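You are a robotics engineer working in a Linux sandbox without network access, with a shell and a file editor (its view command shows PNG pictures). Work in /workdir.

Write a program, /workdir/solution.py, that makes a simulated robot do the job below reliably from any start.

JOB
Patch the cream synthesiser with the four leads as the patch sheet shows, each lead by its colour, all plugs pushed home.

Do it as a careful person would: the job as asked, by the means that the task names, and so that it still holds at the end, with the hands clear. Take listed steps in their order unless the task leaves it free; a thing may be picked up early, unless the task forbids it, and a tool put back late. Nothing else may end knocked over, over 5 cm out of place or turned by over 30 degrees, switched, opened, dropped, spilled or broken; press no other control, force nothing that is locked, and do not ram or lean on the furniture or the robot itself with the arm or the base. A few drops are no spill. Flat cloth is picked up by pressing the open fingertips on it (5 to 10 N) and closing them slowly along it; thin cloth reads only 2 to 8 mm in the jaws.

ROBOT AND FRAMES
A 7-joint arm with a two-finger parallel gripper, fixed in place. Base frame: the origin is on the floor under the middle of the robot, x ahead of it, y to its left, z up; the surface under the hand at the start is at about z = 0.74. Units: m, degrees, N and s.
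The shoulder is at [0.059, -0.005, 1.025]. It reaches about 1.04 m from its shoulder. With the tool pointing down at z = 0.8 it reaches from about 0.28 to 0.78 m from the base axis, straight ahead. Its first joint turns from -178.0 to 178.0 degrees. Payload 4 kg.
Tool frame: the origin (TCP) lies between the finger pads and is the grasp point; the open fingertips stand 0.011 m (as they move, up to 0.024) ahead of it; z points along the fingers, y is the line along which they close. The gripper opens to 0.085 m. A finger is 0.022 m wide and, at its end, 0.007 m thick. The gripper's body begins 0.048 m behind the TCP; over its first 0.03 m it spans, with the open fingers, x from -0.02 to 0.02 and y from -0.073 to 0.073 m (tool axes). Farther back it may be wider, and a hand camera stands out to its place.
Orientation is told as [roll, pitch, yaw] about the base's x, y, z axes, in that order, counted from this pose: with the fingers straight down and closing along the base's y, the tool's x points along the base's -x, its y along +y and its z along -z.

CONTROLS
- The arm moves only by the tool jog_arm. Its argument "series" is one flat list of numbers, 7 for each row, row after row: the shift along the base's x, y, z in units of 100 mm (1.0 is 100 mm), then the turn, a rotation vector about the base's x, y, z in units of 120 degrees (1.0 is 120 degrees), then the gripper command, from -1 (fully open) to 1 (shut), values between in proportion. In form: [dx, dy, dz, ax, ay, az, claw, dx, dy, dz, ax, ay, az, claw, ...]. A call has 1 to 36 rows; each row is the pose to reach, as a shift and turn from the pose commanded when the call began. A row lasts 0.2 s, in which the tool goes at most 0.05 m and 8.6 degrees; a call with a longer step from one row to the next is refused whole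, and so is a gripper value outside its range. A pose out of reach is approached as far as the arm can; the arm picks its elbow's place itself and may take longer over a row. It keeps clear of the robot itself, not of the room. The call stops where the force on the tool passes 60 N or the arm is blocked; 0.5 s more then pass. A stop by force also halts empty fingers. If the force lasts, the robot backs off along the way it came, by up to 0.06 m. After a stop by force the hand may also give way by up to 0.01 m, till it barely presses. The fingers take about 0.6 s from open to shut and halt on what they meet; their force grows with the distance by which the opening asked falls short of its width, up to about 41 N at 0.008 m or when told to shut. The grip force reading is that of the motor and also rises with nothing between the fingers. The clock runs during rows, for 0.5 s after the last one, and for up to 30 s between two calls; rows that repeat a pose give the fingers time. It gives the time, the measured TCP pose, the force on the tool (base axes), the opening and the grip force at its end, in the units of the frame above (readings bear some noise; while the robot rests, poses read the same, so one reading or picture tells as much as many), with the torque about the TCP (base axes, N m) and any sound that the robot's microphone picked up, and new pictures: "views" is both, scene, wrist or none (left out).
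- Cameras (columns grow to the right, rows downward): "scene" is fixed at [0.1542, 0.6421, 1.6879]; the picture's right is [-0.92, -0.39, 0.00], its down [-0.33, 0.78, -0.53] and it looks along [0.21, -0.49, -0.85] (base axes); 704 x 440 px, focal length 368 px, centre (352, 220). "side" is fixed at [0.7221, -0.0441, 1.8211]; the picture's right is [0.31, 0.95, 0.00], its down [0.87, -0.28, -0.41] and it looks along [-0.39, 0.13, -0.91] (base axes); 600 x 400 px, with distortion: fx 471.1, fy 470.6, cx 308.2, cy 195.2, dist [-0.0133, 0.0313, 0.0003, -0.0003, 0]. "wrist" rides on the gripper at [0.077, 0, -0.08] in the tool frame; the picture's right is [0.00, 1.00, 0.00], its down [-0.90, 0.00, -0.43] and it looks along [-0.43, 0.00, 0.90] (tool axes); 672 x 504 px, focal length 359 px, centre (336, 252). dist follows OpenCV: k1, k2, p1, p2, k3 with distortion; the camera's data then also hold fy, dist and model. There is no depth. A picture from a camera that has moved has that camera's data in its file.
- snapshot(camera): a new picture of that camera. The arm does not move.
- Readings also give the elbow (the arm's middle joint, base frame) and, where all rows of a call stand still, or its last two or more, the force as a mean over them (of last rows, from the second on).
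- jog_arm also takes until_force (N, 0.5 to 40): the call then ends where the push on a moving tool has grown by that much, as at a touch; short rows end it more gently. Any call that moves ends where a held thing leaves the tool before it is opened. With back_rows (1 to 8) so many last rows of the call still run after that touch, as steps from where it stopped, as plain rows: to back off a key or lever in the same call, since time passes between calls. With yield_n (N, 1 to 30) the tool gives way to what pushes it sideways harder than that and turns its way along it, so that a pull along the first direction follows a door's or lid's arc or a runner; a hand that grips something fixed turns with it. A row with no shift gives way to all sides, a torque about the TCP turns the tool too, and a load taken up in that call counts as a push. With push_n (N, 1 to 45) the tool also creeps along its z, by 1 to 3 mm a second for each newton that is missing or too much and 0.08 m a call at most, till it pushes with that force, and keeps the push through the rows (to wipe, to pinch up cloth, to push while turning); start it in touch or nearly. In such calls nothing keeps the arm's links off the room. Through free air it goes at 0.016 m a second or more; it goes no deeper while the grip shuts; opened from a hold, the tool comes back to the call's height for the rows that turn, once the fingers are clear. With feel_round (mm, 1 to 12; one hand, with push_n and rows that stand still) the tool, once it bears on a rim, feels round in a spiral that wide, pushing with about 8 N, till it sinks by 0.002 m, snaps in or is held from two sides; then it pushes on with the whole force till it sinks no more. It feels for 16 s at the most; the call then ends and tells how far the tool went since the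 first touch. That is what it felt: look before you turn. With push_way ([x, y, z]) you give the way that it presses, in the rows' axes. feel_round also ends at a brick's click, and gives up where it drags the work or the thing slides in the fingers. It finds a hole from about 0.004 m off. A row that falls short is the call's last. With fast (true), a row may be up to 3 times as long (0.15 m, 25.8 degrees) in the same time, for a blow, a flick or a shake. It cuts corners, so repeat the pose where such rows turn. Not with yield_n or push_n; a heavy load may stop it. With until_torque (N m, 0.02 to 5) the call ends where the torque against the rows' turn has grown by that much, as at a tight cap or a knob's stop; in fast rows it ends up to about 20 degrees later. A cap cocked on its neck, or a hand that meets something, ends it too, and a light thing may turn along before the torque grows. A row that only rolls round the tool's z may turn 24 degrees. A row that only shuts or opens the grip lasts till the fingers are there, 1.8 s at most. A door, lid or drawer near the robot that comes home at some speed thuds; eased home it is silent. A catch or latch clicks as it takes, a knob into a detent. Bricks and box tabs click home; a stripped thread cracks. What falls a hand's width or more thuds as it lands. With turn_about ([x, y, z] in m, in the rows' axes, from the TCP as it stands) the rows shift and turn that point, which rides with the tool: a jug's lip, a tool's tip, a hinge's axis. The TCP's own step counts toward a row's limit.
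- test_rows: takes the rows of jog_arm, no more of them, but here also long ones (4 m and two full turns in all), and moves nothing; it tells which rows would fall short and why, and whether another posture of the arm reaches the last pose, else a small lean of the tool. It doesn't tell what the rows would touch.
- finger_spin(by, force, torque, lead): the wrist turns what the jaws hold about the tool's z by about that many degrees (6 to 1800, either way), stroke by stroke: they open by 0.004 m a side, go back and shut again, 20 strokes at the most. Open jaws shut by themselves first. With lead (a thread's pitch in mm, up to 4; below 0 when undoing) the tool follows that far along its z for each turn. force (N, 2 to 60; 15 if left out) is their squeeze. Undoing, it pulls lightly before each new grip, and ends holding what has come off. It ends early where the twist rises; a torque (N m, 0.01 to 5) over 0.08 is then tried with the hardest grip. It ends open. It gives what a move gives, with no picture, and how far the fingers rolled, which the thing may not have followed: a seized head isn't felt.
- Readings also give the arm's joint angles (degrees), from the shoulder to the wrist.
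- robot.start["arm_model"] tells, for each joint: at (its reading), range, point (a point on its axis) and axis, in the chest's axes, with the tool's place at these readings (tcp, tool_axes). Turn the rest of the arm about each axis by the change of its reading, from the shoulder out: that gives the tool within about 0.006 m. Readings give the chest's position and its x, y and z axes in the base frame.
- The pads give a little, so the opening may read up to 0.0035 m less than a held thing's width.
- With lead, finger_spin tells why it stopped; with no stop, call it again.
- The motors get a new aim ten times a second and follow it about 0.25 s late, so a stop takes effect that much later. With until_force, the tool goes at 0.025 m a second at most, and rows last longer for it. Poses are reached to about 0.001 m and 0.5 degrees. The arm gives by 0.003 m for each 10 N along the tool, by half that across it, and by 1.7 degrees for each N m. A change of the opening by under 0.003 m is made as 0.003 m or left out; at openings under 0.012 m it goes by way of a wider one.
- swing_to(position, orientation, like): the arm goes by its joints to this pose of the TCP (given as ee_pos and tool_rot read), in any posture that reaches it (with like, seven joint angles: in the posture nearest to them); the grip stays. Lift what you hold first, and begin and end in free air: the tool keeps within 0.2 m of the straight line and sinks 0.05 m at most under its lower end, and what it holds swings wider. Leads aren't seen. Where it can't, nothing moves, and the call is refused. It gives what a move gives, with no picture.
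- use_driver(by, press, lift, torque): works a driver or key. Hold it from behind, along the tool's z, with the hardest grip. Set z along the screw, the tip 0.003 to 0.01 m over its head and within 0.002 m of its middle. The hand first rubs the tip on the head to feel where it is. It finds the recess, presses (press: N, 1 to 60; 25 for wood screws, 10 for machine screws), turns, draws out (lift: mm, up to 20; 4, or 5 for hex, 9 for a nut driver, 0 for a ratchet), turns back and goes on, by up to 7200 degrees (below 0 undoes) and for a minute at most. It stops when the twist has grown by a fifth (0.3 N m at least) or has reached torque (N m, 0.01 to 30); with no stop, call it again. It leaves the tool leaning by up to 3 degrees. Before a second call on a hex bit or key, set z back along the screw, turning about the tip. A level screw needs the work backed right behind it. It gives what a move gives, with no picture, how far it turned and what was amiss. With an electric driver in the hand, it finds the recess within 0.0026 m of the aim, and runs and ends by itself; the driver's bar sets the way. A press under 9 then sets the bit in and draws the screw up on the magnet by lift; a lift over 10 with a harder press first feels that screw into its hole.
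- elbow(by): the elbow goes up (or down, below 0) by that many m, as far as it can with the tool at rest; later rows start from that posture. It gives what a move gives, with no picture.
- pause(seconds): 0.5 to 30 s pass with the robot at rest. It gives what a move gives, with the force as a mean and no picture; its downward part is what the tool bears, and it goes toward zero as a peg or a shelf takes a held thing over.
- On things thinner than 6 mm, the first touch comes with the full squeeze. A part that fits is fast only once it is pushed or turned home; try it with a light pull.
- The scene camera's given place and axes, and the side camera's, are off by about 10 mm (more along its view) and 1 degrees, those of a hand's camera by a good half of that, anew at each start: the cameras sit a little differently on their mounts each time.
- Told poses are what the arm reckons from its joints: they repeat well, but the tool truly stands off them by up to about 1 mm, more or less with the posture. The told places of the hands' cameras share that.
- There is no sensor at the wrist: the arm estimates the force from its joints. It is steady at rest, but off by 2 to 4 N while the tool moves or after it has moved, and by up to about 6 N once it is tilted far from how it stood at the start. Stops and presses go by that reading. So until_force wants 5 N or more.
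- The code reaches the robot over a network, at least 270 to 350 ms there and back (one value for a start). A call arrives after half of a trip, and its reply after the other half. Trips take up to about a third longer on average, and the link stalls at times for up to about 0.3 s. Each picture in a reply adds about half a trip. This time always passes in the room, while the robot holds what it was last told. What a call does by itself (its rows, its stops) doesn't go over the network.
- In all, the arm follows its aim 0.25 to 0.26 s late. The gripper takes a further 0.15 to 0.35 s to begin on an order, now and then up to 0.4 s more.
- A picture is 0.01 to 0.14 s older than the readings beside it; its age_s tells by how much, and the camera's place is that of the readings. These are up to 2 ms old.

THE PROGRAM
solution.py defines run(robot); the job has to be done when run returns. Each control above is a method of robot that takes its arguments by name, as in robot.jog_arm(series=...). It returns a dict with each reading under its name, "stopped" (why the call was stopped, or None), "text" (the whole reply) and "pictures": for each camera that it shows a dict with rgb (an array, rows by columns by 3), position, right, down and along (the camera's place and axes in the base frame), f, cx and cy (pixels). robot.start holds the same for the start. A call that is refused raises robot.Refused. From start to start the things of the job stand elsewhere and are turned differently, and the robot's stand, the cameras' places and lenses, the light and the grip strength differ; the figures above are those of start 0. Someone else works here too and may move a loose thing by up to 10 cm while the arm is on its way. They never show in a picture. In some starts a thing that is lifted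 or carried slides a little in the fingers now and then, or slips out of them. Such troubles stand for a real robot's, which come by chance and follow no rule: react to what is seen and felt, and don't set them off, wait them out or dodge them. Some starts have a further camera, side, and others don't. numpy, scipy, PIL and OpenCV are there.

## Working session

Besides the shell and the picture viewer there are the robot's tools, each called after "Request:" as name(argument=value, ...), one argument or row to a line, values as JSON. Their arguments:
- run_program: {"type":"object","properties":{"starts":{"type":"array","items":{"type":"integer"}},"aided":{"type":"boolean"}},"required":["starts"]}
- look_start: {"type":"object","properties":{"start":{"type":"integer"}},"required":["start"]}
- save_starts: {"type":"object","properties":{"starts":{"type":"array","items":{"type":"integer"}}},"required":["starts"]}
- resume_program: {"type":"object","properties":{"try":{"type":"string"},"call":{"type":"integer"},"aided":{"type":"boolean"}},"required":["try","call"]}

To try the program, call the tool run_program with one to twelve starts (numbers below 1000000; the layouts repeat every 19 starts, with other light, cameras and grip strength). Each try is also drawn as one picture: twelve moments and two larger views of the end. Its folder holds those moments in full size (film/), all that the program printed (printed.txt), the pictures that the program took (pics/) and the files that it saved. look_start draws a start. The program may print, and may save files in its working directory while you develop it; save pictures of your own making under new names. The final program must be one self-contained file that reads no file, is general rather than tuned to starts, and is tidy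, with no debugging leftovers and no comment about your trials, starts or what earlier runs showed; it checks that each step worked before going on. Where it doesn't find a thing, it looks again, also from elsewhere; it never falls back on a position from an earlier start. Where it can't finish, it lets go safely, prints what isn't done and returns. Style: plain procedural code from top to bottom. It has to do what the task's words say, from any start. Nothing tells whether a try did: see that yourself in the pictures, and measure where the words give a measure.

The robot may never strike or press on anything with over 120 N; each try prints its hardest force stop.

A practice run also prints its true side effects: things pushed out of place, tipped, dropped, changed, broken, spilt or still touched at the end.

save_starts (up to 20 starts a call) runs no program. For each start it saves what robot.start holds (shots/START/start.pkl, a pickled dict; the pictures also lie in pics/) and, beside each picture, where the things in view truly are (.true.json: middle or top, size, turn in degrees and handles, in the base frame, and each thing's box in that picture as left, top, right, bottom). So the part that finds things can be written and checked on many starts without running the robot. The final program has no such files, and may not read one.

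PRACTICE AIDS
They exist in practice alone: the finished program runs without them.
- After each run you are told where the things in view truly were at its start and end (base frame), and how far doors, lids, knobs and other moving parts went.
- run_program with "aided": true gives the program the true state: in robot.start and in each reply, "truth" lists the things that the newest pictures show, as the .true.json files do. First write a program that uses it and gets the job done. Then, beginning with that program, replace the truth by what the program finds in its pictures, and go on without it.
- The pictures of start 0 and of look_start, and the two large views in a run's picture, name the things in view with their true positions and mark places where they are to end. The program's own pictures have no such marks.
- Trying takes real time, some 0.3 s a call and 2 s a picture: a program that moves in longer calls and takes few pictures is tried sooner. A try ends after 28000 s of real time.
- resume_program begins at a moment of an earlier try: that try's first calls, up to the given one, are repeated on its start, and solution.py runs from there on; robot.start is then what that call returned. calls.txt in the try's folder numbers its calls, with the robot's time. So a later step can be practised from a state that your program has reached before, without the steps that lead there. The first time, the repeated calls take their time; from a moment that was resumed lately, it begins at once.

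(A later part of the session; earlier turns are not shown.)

Request:
run_program(
  starts=[154,155,156,157,158,159,160,161,162,163,164,165],
)

```text
start 154: the program ran to its end; ended at 1256 s after 606 calls; force stops 0; side effects: none; picture: runs/046_start154/film.png
truly, at the start (base frame, m): red patch lead middle [0.464, 0.458, 0.744]; red patch plug middle [0.333, 0.483, 0.747], turned 76.0 degrees; red patch plug middle [0.347, 0.521, 0.747], turned -115.0 degrees; blue patch lead middle [0.511, -0.132, 0.744]; blue patch plug middle [0.38, -0.157, 0.747], turned 99.0 degrees; blue patch plug middle [0.379, -0.117, 0.747], turned -94.0 degrees; yellow patch lead middle [0.496, -0.207, 0.744]; yellow patch plug middle [0.364, -0.23, 0.747], turned 110.0 degrees; yellow patch plug middle [0.364, -0.19, 0.747], turned -122.0 degrees; green patch lead middle [0.52, -0.279, 0.744]; green patch plug middle [0.39, -0.308, 0.747], turned 104.0 degrees; green patch plug middle [0.386, -0.268, 0.747], turned -90.0 degrees; patch synthesiser amplifier knob middle [0.546, 0.045, 0.807], turned to 135.0 degrees (shut 0.0, open 270.0); patch synthesiser modulator knob middle [0.524, 0.127, 0.807], turned to 135.0 degrees (shut 0.0, open 270.0); patch synthesiser filter knob middle [0.502, 0.209, 0.807], turned to 135.0 degrees (shut 0.0, open 270.0); patch synthesiser middle [0.451, 0.152, 0.77], turned -75.0 degrees
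truly, at the end (base frame, m): red patch lead middle [0.459, 0.188, 0.836]; red patch plug middle [0.433, 0.279, 0.805], turned -44.0 degrees; red patch plug middle [0.456, 0.197, 0.805], turned 118.0 degrees; blue patch lead middle [0.46, 0.116, 0.83]; blue patch plug middle [0.502, 0.033, 0.805], turned 98.0 degrees; blue patch plug middle [0.414, 0.185, 0.805], turned 62.0 degrees; yellow patch lead middle [0.403, 0.117, 0.844]; yellow patch plug middle [0.479, 0.115, 0.805], turned 148.0 degrees; yellow patch plug middle [0.417, 0.01, 0.805], turned 107.0 degrees; green patch lead middle [0.373, 0.17, 0.832]; green patch plug middle [0.371, 0.173, 0.805], turned -51.0 degrees; green patch plug middle [0.437, 0.103, 0.805], turned 131.0 degrees
truly, parts that move: patch synthesiser amplifier knob turns from 0 (shut) to 270 (open) degrees: 135 at the start, 135 to 135 on the way, 135 at the end; patch synthesiser modulator knob turns from 0 (shut) to 270 (open) degrees: 135 at the start, 135 to 135 on the way, 135 at the end; patch synthesiser filter knob turns from 0 (shut) to 270 (open) degrees: 135 at the start, 135 to 135 on the way, 135 at the end; patch synthesiser oscillator knob turns from 0 (shut) to 270 (open) degrees: 135 at the start, 135 to 135 on the way, 135 at the end
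All four leads are patched.

start 155: the program ran to its end; ended at 1187 s after 549 calls; force stops 0; side effects: none; picture: runs/046_start155/film.png
truly, at the start (base frame, m): red patch lead middle [0.599, 0.576, 0.744]; red patch plug middle [0.48, 0.516, 0.747], turned 114.0 degrees; red patch plug middle [0.467, 0.554, 0.747], turned -78.0 degrees; blue patch lead middle [0.526, -0.066, 0.744]; blue patch plug middle [0.394, -0.086, 0.747], turned 96.0 degrees; blue patch plug middle [0.394, -0.046, 0.747], turned -96.0 degrees; yellow patch lead middle [0.547, -0.147, 0.744]; yellow patch plug middle [0.416, -0.173, 0.747], turned 99.0 degrees; yellow patch plug middle [0.414, -0.133, 0.747], turned -93.0 degrees; green patch lead middle [0.502, -0.236, 0.744]; green patch plug middle [0.37, -0.259, 0.747], turned 98.0 degrees; green patch plug middle [0.369, -0.219, 0.747], turned -95.0 degrees; patch synthesiser modulator knob middle [0.541, 0.171, 0.807], turned to 135.0 degrees (shut 0.0, open 270.0); patch synthesiser filter knob middle [0.514, 0.252, 0.807], turned to 135.0 degrees (shut 0.0, open 270.0); patch synthesiser middle [0.467, 0.191, 0.77], turned -71.0 degrees; patch synthesiser amplifier knob middle [0.568, 0.091, 0.807], turned to 135.0 degrees (shut 0.0, open 270.0)
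truly, at the end (base frame, m): red patch lead middle [0.447, 0.226, 0.833]; red patch plug middle [0.471, 0.237, 0.805], turned -22.0 degrees; red patch plug middle [0.444, 0.318, 0.805], turned -67.0 degrees; blue patch lead middle [0.478, 0.124, 0.827]; blue patch plug middle [0.525, 0.076, 0.805], turned 117.0 degrees; blue patch plug middle [0.429, 0.223, 0.805], turned -56.0 degrees; yellow patch lead middle [0.45, 0.093, 0.831]; yellow patch plug middle [0.441, 0.048, 0.805], turned 117.0 degrees; yellow patch plug middle [0.498, 0.157, 0.805], turned -24.0 degrees; green patch lead middle [0.468, 0.223, 0.868]; green patch plug middle [0.456, 0.143, 0.805], turned 90.0 degrees; green patch plug middle [0.387, 0.209, 0.805], turned -97.0 degrees
truly, parts that move: patch synthesiser modulator knob turns from 0 (shut) to 270 (open) degrees: 135 at the start, 135 to 135 on the way, 135 at the end; patch synthesiser filter knob turns from 0 (shut) to 270 (open) degrees: 135 at the start, 135 to 135 on the way, 135 at the end; patch synthesiser amplifier knob turns from 0 (shut) to 270 (open) degrees: 135 at the start, 135 to 135 on the way, 135 at the end; patch synthesiser oscillator knob turns from 0 (shut) to 270 (open) degrees: 135 at the start, 135 to 135 on the way, 135 at the end
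All four leads are patched.

start 156: the program ran to its end; ended at 1079 s after 499 calls; force stops 0; side effects: none; picture: runs/046_start156/film.png
truly, at the start (base frame, m): red patch lead middle [0.589, 0.42, 0.744]; red patch plug middle [0.46, 0.453, 0.747], turned 73.0 degrees; red patch plug middle [0.476, 0.49, 0.747], turned -119.0 degrees; blue patch lead middle [0.546, -0.139, 0.744]; blue patch plug middle [0.414, -0.162, 0.747], turned 102.0 degrees; blue patch plug middle [0.414, -0.122, 0.747], turned -97.0 degrees; yellow patch lead middle [0.547, -0.21, 0.744]; yellow patch plug middle [0.414, -0.23, 0.747], turned 126.0 degrees; yellow patch plug middle [0.414, -0.19, 0.747], turned -111.0 degrees; green patch lead middle [0.546, -0.281, 0.744]; green patch plug middle [0.414, -0.298, 0.747], turned 98.0 degrees; green patch plug middle [0.414, -0.258, 0.747], turned -101.0 degrees; patch synthesiser amplifier knob middle [0.534, -0.031, 0.807], turned to 135.0 degrees (shut 0.0, open 270.0); patch synthesiser modulator knob middle [0.559, 0.05, 0.807], turned to 135.0 degrees (shut 0.0, open 270.0); patch synthesiser middle [0.511, 0.11, 0.77], turned -108.0 degrees; patch synthesiser filter knob middle [0.585, 0.131, 0.807], turned to 135.0 degrees (shut 0.0, open 270.0)
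truly, at the end (base frame, m): red patch lead middle [0.52, 0.132, 0.841]; red patch plug middle [0.567, 0.226, 0.805], turned -73.0 degrees; red patch plug middle [0.541, 0.145, 0.805], turned -166.0 degrees; blue patch lead middle [0.444, 0.071, 0.84]; blue patch plug middle [0.499, 0.158, 0.805], turned -15.0 degrees; blue patch plug middle [0.49, -0.017, 0.805], turned 68.0 degrees; yellow patch lead middle [0.439, 0.102, 0.874]; yellow patch plug middle [0.516, 0.064, 0.805], turned 150.0 degrees; yellow patch plug middle [0.406, 0.009, 0.805], turned 109.0 degrees; green patch lead middle [0.438, 0.174, 0.846]; green patch plug middle [0.458, 0.171, 0.805], turned -60.0 degrees; green patch plug middle [0.473, 0.077, 0.806], turned 87.0 degrees
truly, parts that move: patch synthesiser amplifier knob turns from 0 (shut) to 270 (open) degrees: 135 at the start, 135 to 135 on the way, 135 at the end; patch synthesiser modulator knob turns from 0 (shut) to 270 (open) degrees: 135 at the start, 135 to 135 on the way, 135 at the end; patch synthesiser filter knob turns from 0 (shut) to 270 (open) degrees: 135 at the start, 135 to 135 on the way, 135 at the end; patch synthesiser oscillator knob turns from 0 (shut) to 270 (open) degrees: 135 at the start, 135 to 135 on the way, 135 at the end
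All four leads are patched.

start 157: the program ran to its end; ended at 1222 s after 544 calls; force stops 0; side effects: none; picture: runs/046_start157/film.png
truly, at the start (base frame, m): red patch lead middle [0.434, 0.594, 0.744]; red patch plug middle [0.318, 0.53, 0.747], turned 116.0 degrees; red patch plug middle [0.304, 0.568, 0.747], turned -75.0 degrees; blue patch lead middle [0.548, -0.069, 0.743]; blue patch plug middle [0.414, -0.067, 0.747], turned -121.0 degrees; blue patch plug middle [0.421, -0.028, 0.747], turned -120.0 degrees; yellow patch lead middle [0.428, -0.028, 0.745]; yellow patch plug middle [0.293, -0.033, 0.747], turned 81.0 degrees; yellow patch plug middle [0.3, 0.007, 0.747], turned 81.0 degrees; green patch lead middle [0.473, -0.127, 0.746]; green patch plug middle [0.363, -0.201, 0.747], turned -72.0 degrees; green patch plug middle [0.344, -0.165, 0.747], turned -65.0 degrees; patch synthesiser filter knob middle [0.495, 0.28, 0.807], turned to 135.0 degrees (shut 0.0, open 270.0); patch synthesiser modulator knob middle [0.487, 0.196, 0.807], turned to 135.0 degrees (shut 0.0, open 270.0); patch synthesiser oscillator knob middle [0.504, 0.365, 0.807], turned to 135.0 degrees (shut 0.0, open 270.0); patch synthesiser middle [0.428, 0.244, 0.77], turned -96.0 degrees
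truly, at the end (base frame, m): red patch lead middle [0.435, 0.287, 0.833]; red patch plug middle [0.45, 0.285, 0.805], turned -58.0 degrees; red patch plug middle [0.458, 0.369, 0.805], turned -69.0 degrees; blue patch lead middle [0.396, 0.241, 0.836]; blue patch plug middle [0.433, 0.116, 0.805], turned 104.0 degrees; blue patch plug middle [0.406, 0.289, 0.805], turned 60.0 degrees; yellow patch lead middle [0.407, 0.2, 0.835]; yellow patch plug middle [0.346, 0.124, 0.805], turned 144.0 degrees; yellow patch plug middle [0.441, 0.2, 0.805], turned 179.0 degrees; green patch lead middle [0.403, 0.205, 0.854]; green patch plug middle [0.398, 0.204, 0.805], turned 84.0 degrees; green patch plug middle [0.362, 0.293, 0.805], turned 91.0 degrees
truly, parts that move: patch synthesiser filter knob turns from 0 (shut) to 270 (open) degrees: 135 at the start, 135 to 135 on the way, 135 at the end; patch synthesiser modulator knob turns from 0 (shut) to 270 (open) degrees: 135 at the start, 135 to 135 on the way, 135 at the end; patch synthesiser oscillator knob turns from 0 (shut) to 270 (open) degrees: 135 at the start, 135 to 135 on the way, 135 at the end; patch synthesiser amplifier knob turns from 0 (shut) to 270 (open) degrees: 135 at the start, 135 to 135 on the way, 135 at the end
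All four leads are patched.

start 158: the program ran to its end; ended at 1059 s after 497 calls; force stops 0; side effects: none; picture: runs/046_start158/film.png
truly, at the start (base frame, m): red patch lead middle [0.526, 0.395, 0.744]; red patch plug middle [0.399, 0.435, 0.747], turned -135.0 degrees; red patch plug middle [0.417, 0.471, 0.747], turned -123.0 degrees; blue patch lead middle [0.475, -0.059, 0.744]; blue patch plug middle [0.347, -0.098, 0.747], turned 104.0 degrees; blue patch plug middle [0.341, -0.059, 0.747], turned -87.0 degrees; yellow patch lead middle [0.422, -0.208, 0.744]; yellow patch plug middle [0.29, -0.224, 0.747], turned 99.0 degrees; yellow patch plug middle [0.291, -0.183, 0.747], turned -99.0 degrees; green patch lead middle [0.461, -0.283, 0.744]; green patch plug middle [0.328, -0.296, 0.747], turned 94.0 degrees; green patch plug middle [0.33, -0.256, 0.747], turned -119.0 degrees
truly, at the end (base frame, m): red patch lead middle [0.434, 0.209, 0.845]; red patch plug middle [0.44, 0.307, 0.805], turned -74.0 degrees; red patch plug middle [0.461, 0.225, 0.805], turned 58.0 degrees; blue patch lead middle [0.461, 0.129, 0.823]; blue patch plug middle [0.503, 0.06, 0.805], turned 104.0 degrees; blue patch plug middle [0.419, 0.214, 0.805], turned 26.0 degrees; yellow patch lead middle [0.43, 0.084, 0.828]; yellow patch plug middle [0.417, 0.038, 0.805], turned 103.0 degrees; yellow patch plug middle [0.482, 0.142, 0.805], turned -36.0 degrees; green patch lead middle [0.439, 0.154, 0.836]; green patch plug middle [0.376, 0.203, 0.805], turned -59.0 degrees; green patch plug middle [0.439, 0.132, 0.805], turned 104.0 degrees
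truly, parts that move: patch synthesiser amplifier knob turns from 0 (shut) to 270 (open) degrees: 135 at the start, 135 to 135 on the way, 135 at the end; patch synthesiser filter knob turns from 0 (shut) to 270 (open) degrees: 135 at the start, 135 to 135 on the way, 135 at the end; patch synthesiser modulator knob turns from 0 (shut) to 270 (open) degrees: 135 at the start, 135 to 135 on the way, 135 at the end; patch synthesiser oscillator knob turns from 0 (shut) to 270 (open) degrees: 135 at the start, 135 to 135 on the way, 135 at the end
All four leads are patched.

start 159: the program ran to its end; ended at 1083 s after 523 calls; force stops 0; side effects: none; picture: runs/046_start159/film.png
truly, at the start (base frame, m): red patch lead middle [0.497, 0.423, 0.744]; red patch plug middle [0.367, 0.453, 0.747], turned 74.0 degrees; red patch plug middle [0.382, 0.49, 0.747], turned -117.0 degrees; blue patch lead middle [0.519, -0.123, 0.744]; blue patch plug middle [0.386, -0.116, 0.747], turned 84.0 degrees; blue patch plug middle [0.395, -0.077, 0.747], turned -108.0 degrees; yellow patch lead middle [0.454, -0.21, 0.744]; yellow patch plug middle [0.322, -0.221, 0.747], turned 93.0 degrees; yellow patch plug middle [0.324, -0.181, 0.747], turned -100.0 degrees; green patch lead middle [0.498, -0.288, 0.744]; green patch plug middle [0.365, -0.303, 0.747], turned 95.0 degrees; green patch plug middle [0.366, -0.262, 0.747], turned -99.0 degrees; patch synthesiser filter knob middle [0.465, 0.226, 0.807], turned to 135.0 degrees (shut 0.0, open 270.0); patch synthesiser modulator knob middle [0.482, 0.143, 0.807], turned to 135.0 degrees (shut 0.0, open 270.0); patch synthesiser oscillator knob middle [0.449, 0.309, 0.807], turned to 135.0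 degrees (shut 0.0, open 270.0); patch synthesiser middle [0.411, 0.172, 0.77], turned -79.0 degrees
truly, at the end (base frame, m): red patch lead middle [0.425, 0.195, 0.861]; red patch plug middle [0.42, 0.217, 0.805], turned -69.0 degrees; red patch plug middle [0.404, 0.3, 0.805], turned -50.0 degrees; blue patch lead middle [0.374, 0.137, 0.834]; blue patch plug middle [0.377, 0.208, 0.805], turned -102.0 degrees; blue patch plug middle [0.453, 0.05, 0.805], turned 123.0 degrees; yellow patch lead middle [0.361, 0.076, 0.856]; yellow patch plug middle [0.367, 0.033, 0.805], turned 102.0 degrees; yellow patch plug middle [0.437, 0.134, 0.805], turned 50.0 degrees; green patch lead middle [0.348, 0.214, 0.831]; green patch plug middle [0.334, 0.2, 0.805], turned -99.0 degrees; green patch plug middle [0.393, 0.125, 0.805], turned 118.0 degrees
truly, parts that move: patch synthesiser filter knob turns from 0 (shut) to 270 (open) degrees: 135 at the start, 135 to 135 on the way, 135 at the end; patch synthesiser modulator knob turns from 0 (shut) to 270 (open) degrees: 135 at the start, 135 to 135 on the way, 135 at the end; patch synthesiser oscillator knob turns from 0 (shut) to 270 (open) degrees: 135 at the start, 135 to 135 on the way, 135 at the end; patch synthesiser amplifier knob turns from 0 (shut) to 270 (open) degrees: 135 at the start, 135 to 135 on the way, 135 at the end
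All four leads are patched.

start 160: the program ran to its end; ended at 1187 s after 542 calls; force stops 0; side effects: none; picture: runs/046_start160/film.png
truly, at the start (base frame, m): red patch lead middle [0.619, 0.661, 0.744]; red patch plug middle [0.518, 0.574, 0.747], turned 128.0 degrees; red patch plug middle [0.496, 0.608, 0.747], turned -63.0 degrees; blue patch lead middle [0.629, -0.078, 0.744]; blue patch plug middle [0.499, -0.046, 0.747], turned -121.0 degrees; blue patch plug middle [0.515, -0.009, 0.747], turned -120.0 degrees; yellow patch lead middle [0.539, -0.11, 0.745]; yellow patch plug middle [0.406, -0.118, 0.747], turned 87.0 degrees; yellow patch plug middle [0.409, -0.078, 0.747], turned 88.0 degrees; green patch lead middle [0.628, -0.176, 0.744]; green patch plug middle [0.498, -0.205, 0.747], turned 103.0 degrees; green patch plug middle [0.495, -0.166, 0.747], turned 99.0 degrees; patch synthesiser modulator knob middle [0.591, 0.185, 0.807], turned to 135.0 degrees (shut 0.0, open 270.0); patch synthesiser amplifier knob middle [0.587, 0.1, 0.807], turned to 135.0 degrees (shut 0.0, open 270.0); patch synthesiser filter knob middle [0.596, 0.27, 0.807], turned to 135.0 degrees (shut 0.0, open 270.0); patch synthesiser middle [0.53, 0.231, 0.77], turned -93.0 degrees
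truly, at the end (base frame, m): red patch lead middle [0.536, 0.341, 0.828]; red patch plug middle [0.55, 0.272, 0.805], turned 124.0 degrees; red patch plug middle [0.555, 0.357, 0.805], turned -65.0 degrees; blue patch lead middle [0.533, 0.169, 0.905]; blue patch plug middle [0.506, 0.275, 0.805], turned -28.0 degrees; blue patch plug middle [0.541, 0.103, 0.805], turned -92.0 degrees; yellow patch lead middle [0.534, 0.134, 0.883]; yellow patch plug middle [0.546, 0.188, 0.805], turned 111.0 degrees; yellow patch plug middle [0.453, 0.108, 0.805], turned 125.0 degrees; green patch lead middle [0.476, 0.182, 0.857]; green patch plug middle [0.502, 0.19, 0.805], turned 93.0 degrees; green patch plug middle [0.462, 0.277, 0.805], turned 116.0 degrees
truly, parts that move: patch synthesiser modulator knob turns from 0 (shut) to 270 (open) degrees: 135 at the start, 135 to 135 on the way, 135 at the end; patch synthesiser amplifier knob turns from 0 (shut) to 270 (open) degrees: 135 at the start, 135 to 135 on the way, 135 at the end; patch synthesiser filter knob turns from 0 (shut) to 270 (open) degrees: 135 at the start, 135 to 135 on the way, 135 at the end; patch synthesiser oscillator knob turns from 0 (shut) to 270 (open) degrees: 135 at the start, 135 to 135 on the way, 135 at the end
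All four leads are patched.

start 161: the program ran to its end; ended at 1676 s after 732 calls; force stops 0; side effects: none; picture: runs/046_start161/film.png
truly, at the start (base frame, m): red patch lead middle [0.538, 0.442, 0.744]; red patch plug middle [0.406, 0.427, 0.747], turned 93.0 degrees; red patch plug middle [0.407, 0.468, 0.747], turned -98.0 degrees; blue patch lead middle [0.465, -0.139, 0.744]; blue patch plug middle [0.333, -0.154, 0.747], turned 97.0 degrees; blue patch plug middle [0.334, -0.114, 0.747], turned -98.0 degrees; yellow patch lead middle [0.453, -0.216, 0.744]; yellow patch plug middle [0.32, -0.227, 0.747], turned 93.0 degrees; yellow patch plug middle [0.323, -0.187, 0.747], turned -105.0 degrees; green patch lead middle [0.446, -0.307, 0.744]; green patch plug middle [0.313, -0.305, 0.747], turned 91.0 degrees; green patch plug middle [0.32, -0.266, 0.747], turned -106.0 degrees; patch synthesiser oscillator knob middle [0.52, 0.224, 0.807], turned to 135.0 degrees (shut 0.0, open 270.0); patch synthesiser filter knob middle [0.514, 0.139, 0.807], turned to 135.0 degrees (shut 0.0, open 270.0); patch synthesiser middle [0.447, 0.101, 0.77], turned -94.0 degrees; patch synthesiser modulator knob middle [0.508, 0.055, 0.807], turned to 135.0 degrees (shut 0.0, open 270.0)
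truly, at the end (base frame, m): red patch lead middle [0.449, 0.153, 0.826]; red patch plug middle [0.469, 0.141, 0.805], turned 44.0 degrees; red patch plug middle [0.474, 0.226, 0.805], turned -65.0 degrees; blue patch lead middle [0.431, 0.045, 0.859]; blue patch plug middle [0.458, -0.029, 0.806], turned 82.0 degrees; blue patch plug middle [0.425, 0.144, 0.805], turned 151.0 degrees; yellow patch lead middle [0.42, 0.075, 0.837]; yellow patch plug middle [0.37, -0.023, 0.805], turned 108.0 degrees; yellow patch plug middle [0.463, 0.056, 0.805], turned -18.0 degrees; green patch lead middle [0.44, 0.145, 0.832]; green patch plug middle [0.381, 0.146, 0.805], turned -175.0 degrees; green patch plug middle [0.419, 0.059, 0.805], turned 104.0 degrees
truly, parts that move: patch synthesiser oscillator knob turns from 0 (shut) to 270 (open) degrees: 135 at the start, 135 to 135 on the way, 135 at the end; patch synthesiser filter knob turns from 0 (shut) to 270 (open) degrees: 135 at the start, 135 to 135 on the way, 135 at the end; patch synthesiser modulator knob turns from 0 (shut) to 270 (open) degrees: 135 at the start, 135 to 135 on the way, 135 at the end; patch synthesiser amplifier knob turns from 0 (shut) to 270 (open) degrees: 135 at the start, 135 to 135 on the way, 135 at the end
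All four leads are patched.

start 162: the program ran to its end; ended at 1552 s after 654 calls; force stops 0; side effects: none; picture: runs/046_start162/film.png
truly, at the start (base frame, m): red patch lead middle [0.448, 0.562, 0.744]; red patch plug middle [0.318, 0.532, 0.747], turned 100.0 degrees; red patch plug middle [0.315, 0.572, 0.747], turned -91.0 degrees; blue patch lead middle [0.49, -0.004, 0.744]; blue patch plug middle [0.361, -0.036, 0.747], turned 102.0 degrees; blue patch plug middle [0.357, 0.004, 0.747], turned -90.0 degrees; yellow patch lead middle [0.439, -0.088, 0.744]; yellow patch plug middle [0.307, -0.109, 0.747], turned 97.0 degrees; yellow patch plug middle [0.307, -0.069, 0.747], turned -96.0 degrees; green patch lead middle [0.448, -0.203, 0.744]; green patch plug middle [0.314, -0.206, 0.747], turned 90.0 degrees; green patch plug middle [0.32, -0.166, 0.747], turned -104.0 degrees; patch synthesiser filter knob middle [0.483, 0.27, 0.807], turned to 135.0 degrees (shut 0.0, open 270.0); patch synthesiser modulator knob middle [0.487, 0.185, 0.807], turned to 135.0 degrees (shut 0.0, open 270.0); patch synthesiser oscillator knob middle [0.478, 0.354, 0.807], turned to 135.0 degrees (shut 0.0, open 270.0); patch synthesiser middle [0.421, 0.224, 0.77], turned -87.0 degrees
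truly, at the end (base frame, m): red patch lead middle [0.423, 0.273, 0.831]; red patch plug middle [0.437, 0.267, 0.805], turned 118.0 degrees; red patch plug middle [0.433, 0.352, 0.805], turned -60.0 degrees; blue patch lead middle [0.441, 0.204, 0.87]; blue patch plug middle [0.446, 0.098, 0.805], turned 89.0 degrees; blue patch plug middle [0.393, 0.265, 0.805], turned 112.0 degrees; yellow patch lead middle [0.42, 0.139, 0.841]; yellow patch plug middle [0.358, 0.093, 0.805], turned 122.0 degrees; yellow patch plug middle [0.441, 0.182, 0.805], turned 38.0 degrees; green patch lead middle [0.378, 0.219, 0.832]; green patch plug middle [0.397, 0.18, 0.805], turned 105.0 degrees; green patch plug middle [0.349, 0.263, 0.805], turned -14.0 degrees
truly, parts that move: patch synthesiser filter knob turns from 0 (shut) to 270 (open) degrees: 135 at the start, 135 to 135 on the way, 135 at the end; patch synthesiser modulator knob turns from 0 (shut) to 270 (open) degrees: 135 at the start, 135 to 135 on the way, 135 at the end; patch synthesiser oscillator knob turns from 0 (shut) to 270 (open) degrees: 135 at the start, 135 to 135 on the way, 135 at the end; patch synthesiser amplifier knob turns from 0 (shut) to 270 (open) degrees: 135 at the start, 135 to 135 on the way, 135 at the end
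All four leads are patched.

start 163: the program ran to its end; ended at 1177 s after 551 calls; force stops 0; side effects: none; picture: runs/046_start163/film.png
truly, at the start (base frame, m): red patch lead middle [0.529, 0.524, 0.744]; red patch plug middle [0.414, 0.457, 0.747], turned 117.0 degrees; red patch plug middle [0.399, 0.495, 0.747], turned -74.0 degrees; blue patch lead middle [0.524, -0.079, 0.744]; blue patch plug middle [0.408, -0.143, 0.747], turned -165.0 degrees; blue patch plug middle [0.394, -0.106, 0.747], turned -76.0 degrees; yellow patch lead middle [0.43, -0.194, 0.744]; yellow patch plug middle [0.296, -0.188, 0.747], turned 86.0 degrees; yellow patch plug middle [0.304, -0.148, 0.747], turned -158.0 degrees; green patch lead middle [0.522, -0.29, 0.744]; green patch plug middle [0.389, -0.294, 0.747], turned 90.0 degrees; green patch plug middle [0.394, -0.254, 0.747], turned -104.0 degrees; patch synthesiser oscillator knob middle [0.441, 0.295, 0.807], turned to 135.0 degrees (shut 0.0, open 270.0); patch synthesiser filter knob middle [0.466, 0.213, 0.807], turned to 135.0 degrees (shut 0.0, open 270.0); patch synthesiser middle [0.417, 0.154, 0.77], turned -73.0 degrees; patch synthesiser modulator knob middle [0.491, 0.132, 0.807], turned to 135.0 degrees (shut 0.0, open 270.0)
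truly, at the end (base frame, m): red patch lead middle [0.415, 0.186, 0.846]; red patch plug middle [0.422, 0.2, 0.805], turned -102.0 degrees; red patch plug middle [0.397, 0.281, 0.805], turned -29.0 degrees; blue patch lead middle [0.396, 0.091, 0.838]; blue patch plug middle [0.472, 0.037, 0.805], turned 110.0 degrees; blue patch plug middle [0.38, 0.187, 0.805], turned -172.0 degrees; yellow patch lead middle [0.396, 0.117, 0.844]; yellow patch plug middle [0.447, 0.118, 0.805], turned -147.0 degrees; yellow patch plug middle [0.388, 0.012, 0.805], turned 105.0 degrees; green patch lead middle [0.374, 0.088, 0.849]; green patch plug middle [0.405, 0.106, 0.805], turned 108.0 degrees; green patch plug middle [0.338, 0.174, 0.805], turned 95.0 degrees
truly, parts that move: patch synthesiser oscillator knob turns from 0 (shut) to 270 (open) degrees: 135 at the start, 135 to 135 on the way, 135 at the end; patch synthesiser filter knob turns from 0 (shut) to 270 (open) degrees: 135 at the start, 135 to 135 on the way, 135 at the end; patch synthesiser modulator knob turns from 0 (shut) to 270 (open) degrees: 135 at the start, 135 to 135 on the way, 135 at the end; patch synthesiser amplifier knob turns from 0 (shut) to 270 (open) degrees: 135 at the start, 135 to 135 on the way, 135 at the end
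All four leads are patched.

start 164: the program ran to its end; ended at 1195 s after 535 calls; force stops 0; side effects: none; picture: runs/046_start164/film.png
truly, at the start (base frame, m): red patch lead middle [0.592, 0.576, 0.744]; red patch plug middle [0.467, 0.531, 0.747], turned 107.0 degrees; red patch plug middle [0.459, 0.57, 0.747], turned -84.0 degrees; blue patch lead middle [0.499, 0.024, 0.744]; blue patch plug middle [0.384, -0.044, 0.747], turned 118.0 degrees; blue patch plug middle [0.369, -0.007, 0.747], turned -74.0 degrees; yellow patch lead middle [0.496, -0.104, 0.744]; yellow patch plug middle [0.364, -0.13, 0.747], turned 117.0 degrees; yellow patch plug middle [0.364, -0.09, 0.747], turned -98.0 degrees; green patch lead middle [0.474, -0.176, 0.744]; green patch plug middle [0.344, -0.204, 0.747], turned 106.0 degrees; green patch plug middle [0.34, -0.164, 0.747], turned -96.0 degrees; patch synthesiser amplifier knob middle [0.52, 0.109, 0.807], turned to 135.0 degrees (shut 0.0, open 270.0); patch synthesiser modulator knob middle [0.549, 0.189, 0.807], turned to 135.0 degrees (shut 0.0, open 270.0)
truly, at the end (base frame, m): red patch lead middle [0.542, 0.344, 0.833]; red patch plug middle [0.536, 0.284, 0.805], turned 110.0 degrees; red patch plug middle [0.565, 0.364, 0.805], turned -43.0 degrees; blue patch lead middle [0.495, 0.238, 0.824]; blue patch plug middle [0.477, 0.125, 0.805], turned 94.0 degrees; blue patch plug middle [0.494, 0.3, 0.805], turned 66.0 degrees; yellow patch lead middle [0.44, 0.231, 0.838]; yellow patch plug middle [0.394, 0.156, 0.805], turned 105.0 degrees; yellow patch plug middle [0.506, 0.205, 0.805], turned -36.0 degrees; green patch lead middle [0.518, 0.285, 0.859]; green patch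 plug middle [0.465, 0.22, 0.805], turned 90.0 degrees; green patch plug middle [0.453, 0.315, 0.805], turned -105.0 degrees
truly, parts that move: patch synthesiser amplifier knob turns from 0 (shut) to 270 (open) degrees: 135 at the start, 135 to 135 on the way, 135 at the end; patch synthesiser modulator knob turns from 0 (shut) to 270 (open) degrees: 135 at the start, 135 to 135 on the way, 135 at the end; patch synthesiser filter knob turns from 0 (shut) to 270 (open) degrees: 135 at the start, 135 to 135 on the way, 135 at the end; patch synthesiser oscillator knob turns from 0 (shut) to 270 (open) degrees: 135 at the start, 135 to 135 on the way, 135 at the end
All four leads are patched.

start 165: the program ran to its end; ended at 1036 s after 486 calls; force stops 0; side effects: none; picture: runs/046_start165/film.png
truly, at the start (base frame, m): red patch lead middle [0.521, 0.469, 0.744]; red patch plug middle [0.387, 0.467, 0.747], turned 88.0 degrees; red patch plug middle [0.393, 0.507, 0.747], turned -103.0 degrees; blue patch lead middle [0.476, -0.103, 0.744]; blue patch plug middle [0.346, -0.133, 0.747], turned 100.0 degrees; blue patch plug middle [0.343, -0.093, 0.747], turned -92.0 degrees; yellow patch lead middle [0.433, -0.204, 0.744]; yellow patch plug middle [0.301, -0.227, 0.747], turned 107.0 degrees; yellow patch plug middle [0.301, -0.187, 0.747], turned -96.0 degrees; green patch lead middle [0.444, -0.28, 0.744]; green patch plug middle [0.313, -0.307, 0.747], turned 101.0 degrees; green patch plug middle [0.311, -0.267, 0.747], turned -94.0 degrees; patch synthesiser amplifier knob middle [0.488, 0.048, 0.807], turned to 135.0 degrees (shut 0.0, open 270.0); patch synthesiser modulator knob middle [0.479, 0.132, 0.807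], turned to 135.0 degrees (shut 0.0, open 270.0); patch synthesiser filter knob middle [0.47, 0.217, 0.807], turned to 135.0 degrees (shut 0.0, open 270.0); patch synthesiser middle [0.411, 0.168, 0.77], turned -84.0 degrees
truly, at the end (base frame, m): red patch lead middle [0.395, 0.196, 0.841]; red patch plug middle [0.415, 0.296, 0.805], turned -61.0 degrees; red patch plug middle [0.424, 0.212, 0.805], turned 116.0 degrees; blue patch lead middle [0.381, 0.124, 0.829]; blue patch plug middle [0.442, 0.043, 0.805], turned 112.0 degrees; blue patch plug middle [0.38, 0.207, 0.805], turned 48.0 degrees; yellow patch lead middle [0.366, 0.067, 0.834]; yellow patch plug middle [0.354, 0.033, 0.805], turned 119.0 degrees; yellow patch plug middle [0.433, 0.127, 0.805], turned 17.0 degrees; green patch lead middle [0.341, 0.206, 0.836]; green patch plug middle [0.336, 0.202, 0.805], turned -77.0 degrees; green patch plug middle [0.389, 0.123, 0.805], turned 121.0 degrees
truly, parts that move: patch synthesiser amplifier knob turns from 0 (shut) to 270 (open) degrees: 135 at the start, 135 to 135 on the way, 135 at the end; patch synthesiser modulator knob turns from 0 (shut) to 270 (open) degrees: 135 at the start, 135 to 135 on the way, 135 at the end; patch synthesiser filter knob turns from 0 (shut) to 270 (open) degrees: 135 at the start, 135 to 135 on the way, 135 at the end; patch synthesiser oscillator knob turns from 0 (shut) to 270 (open) degrees: 135 at the start, 135 to 135 on the way, 135 at the end
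All four leads are patched.
```

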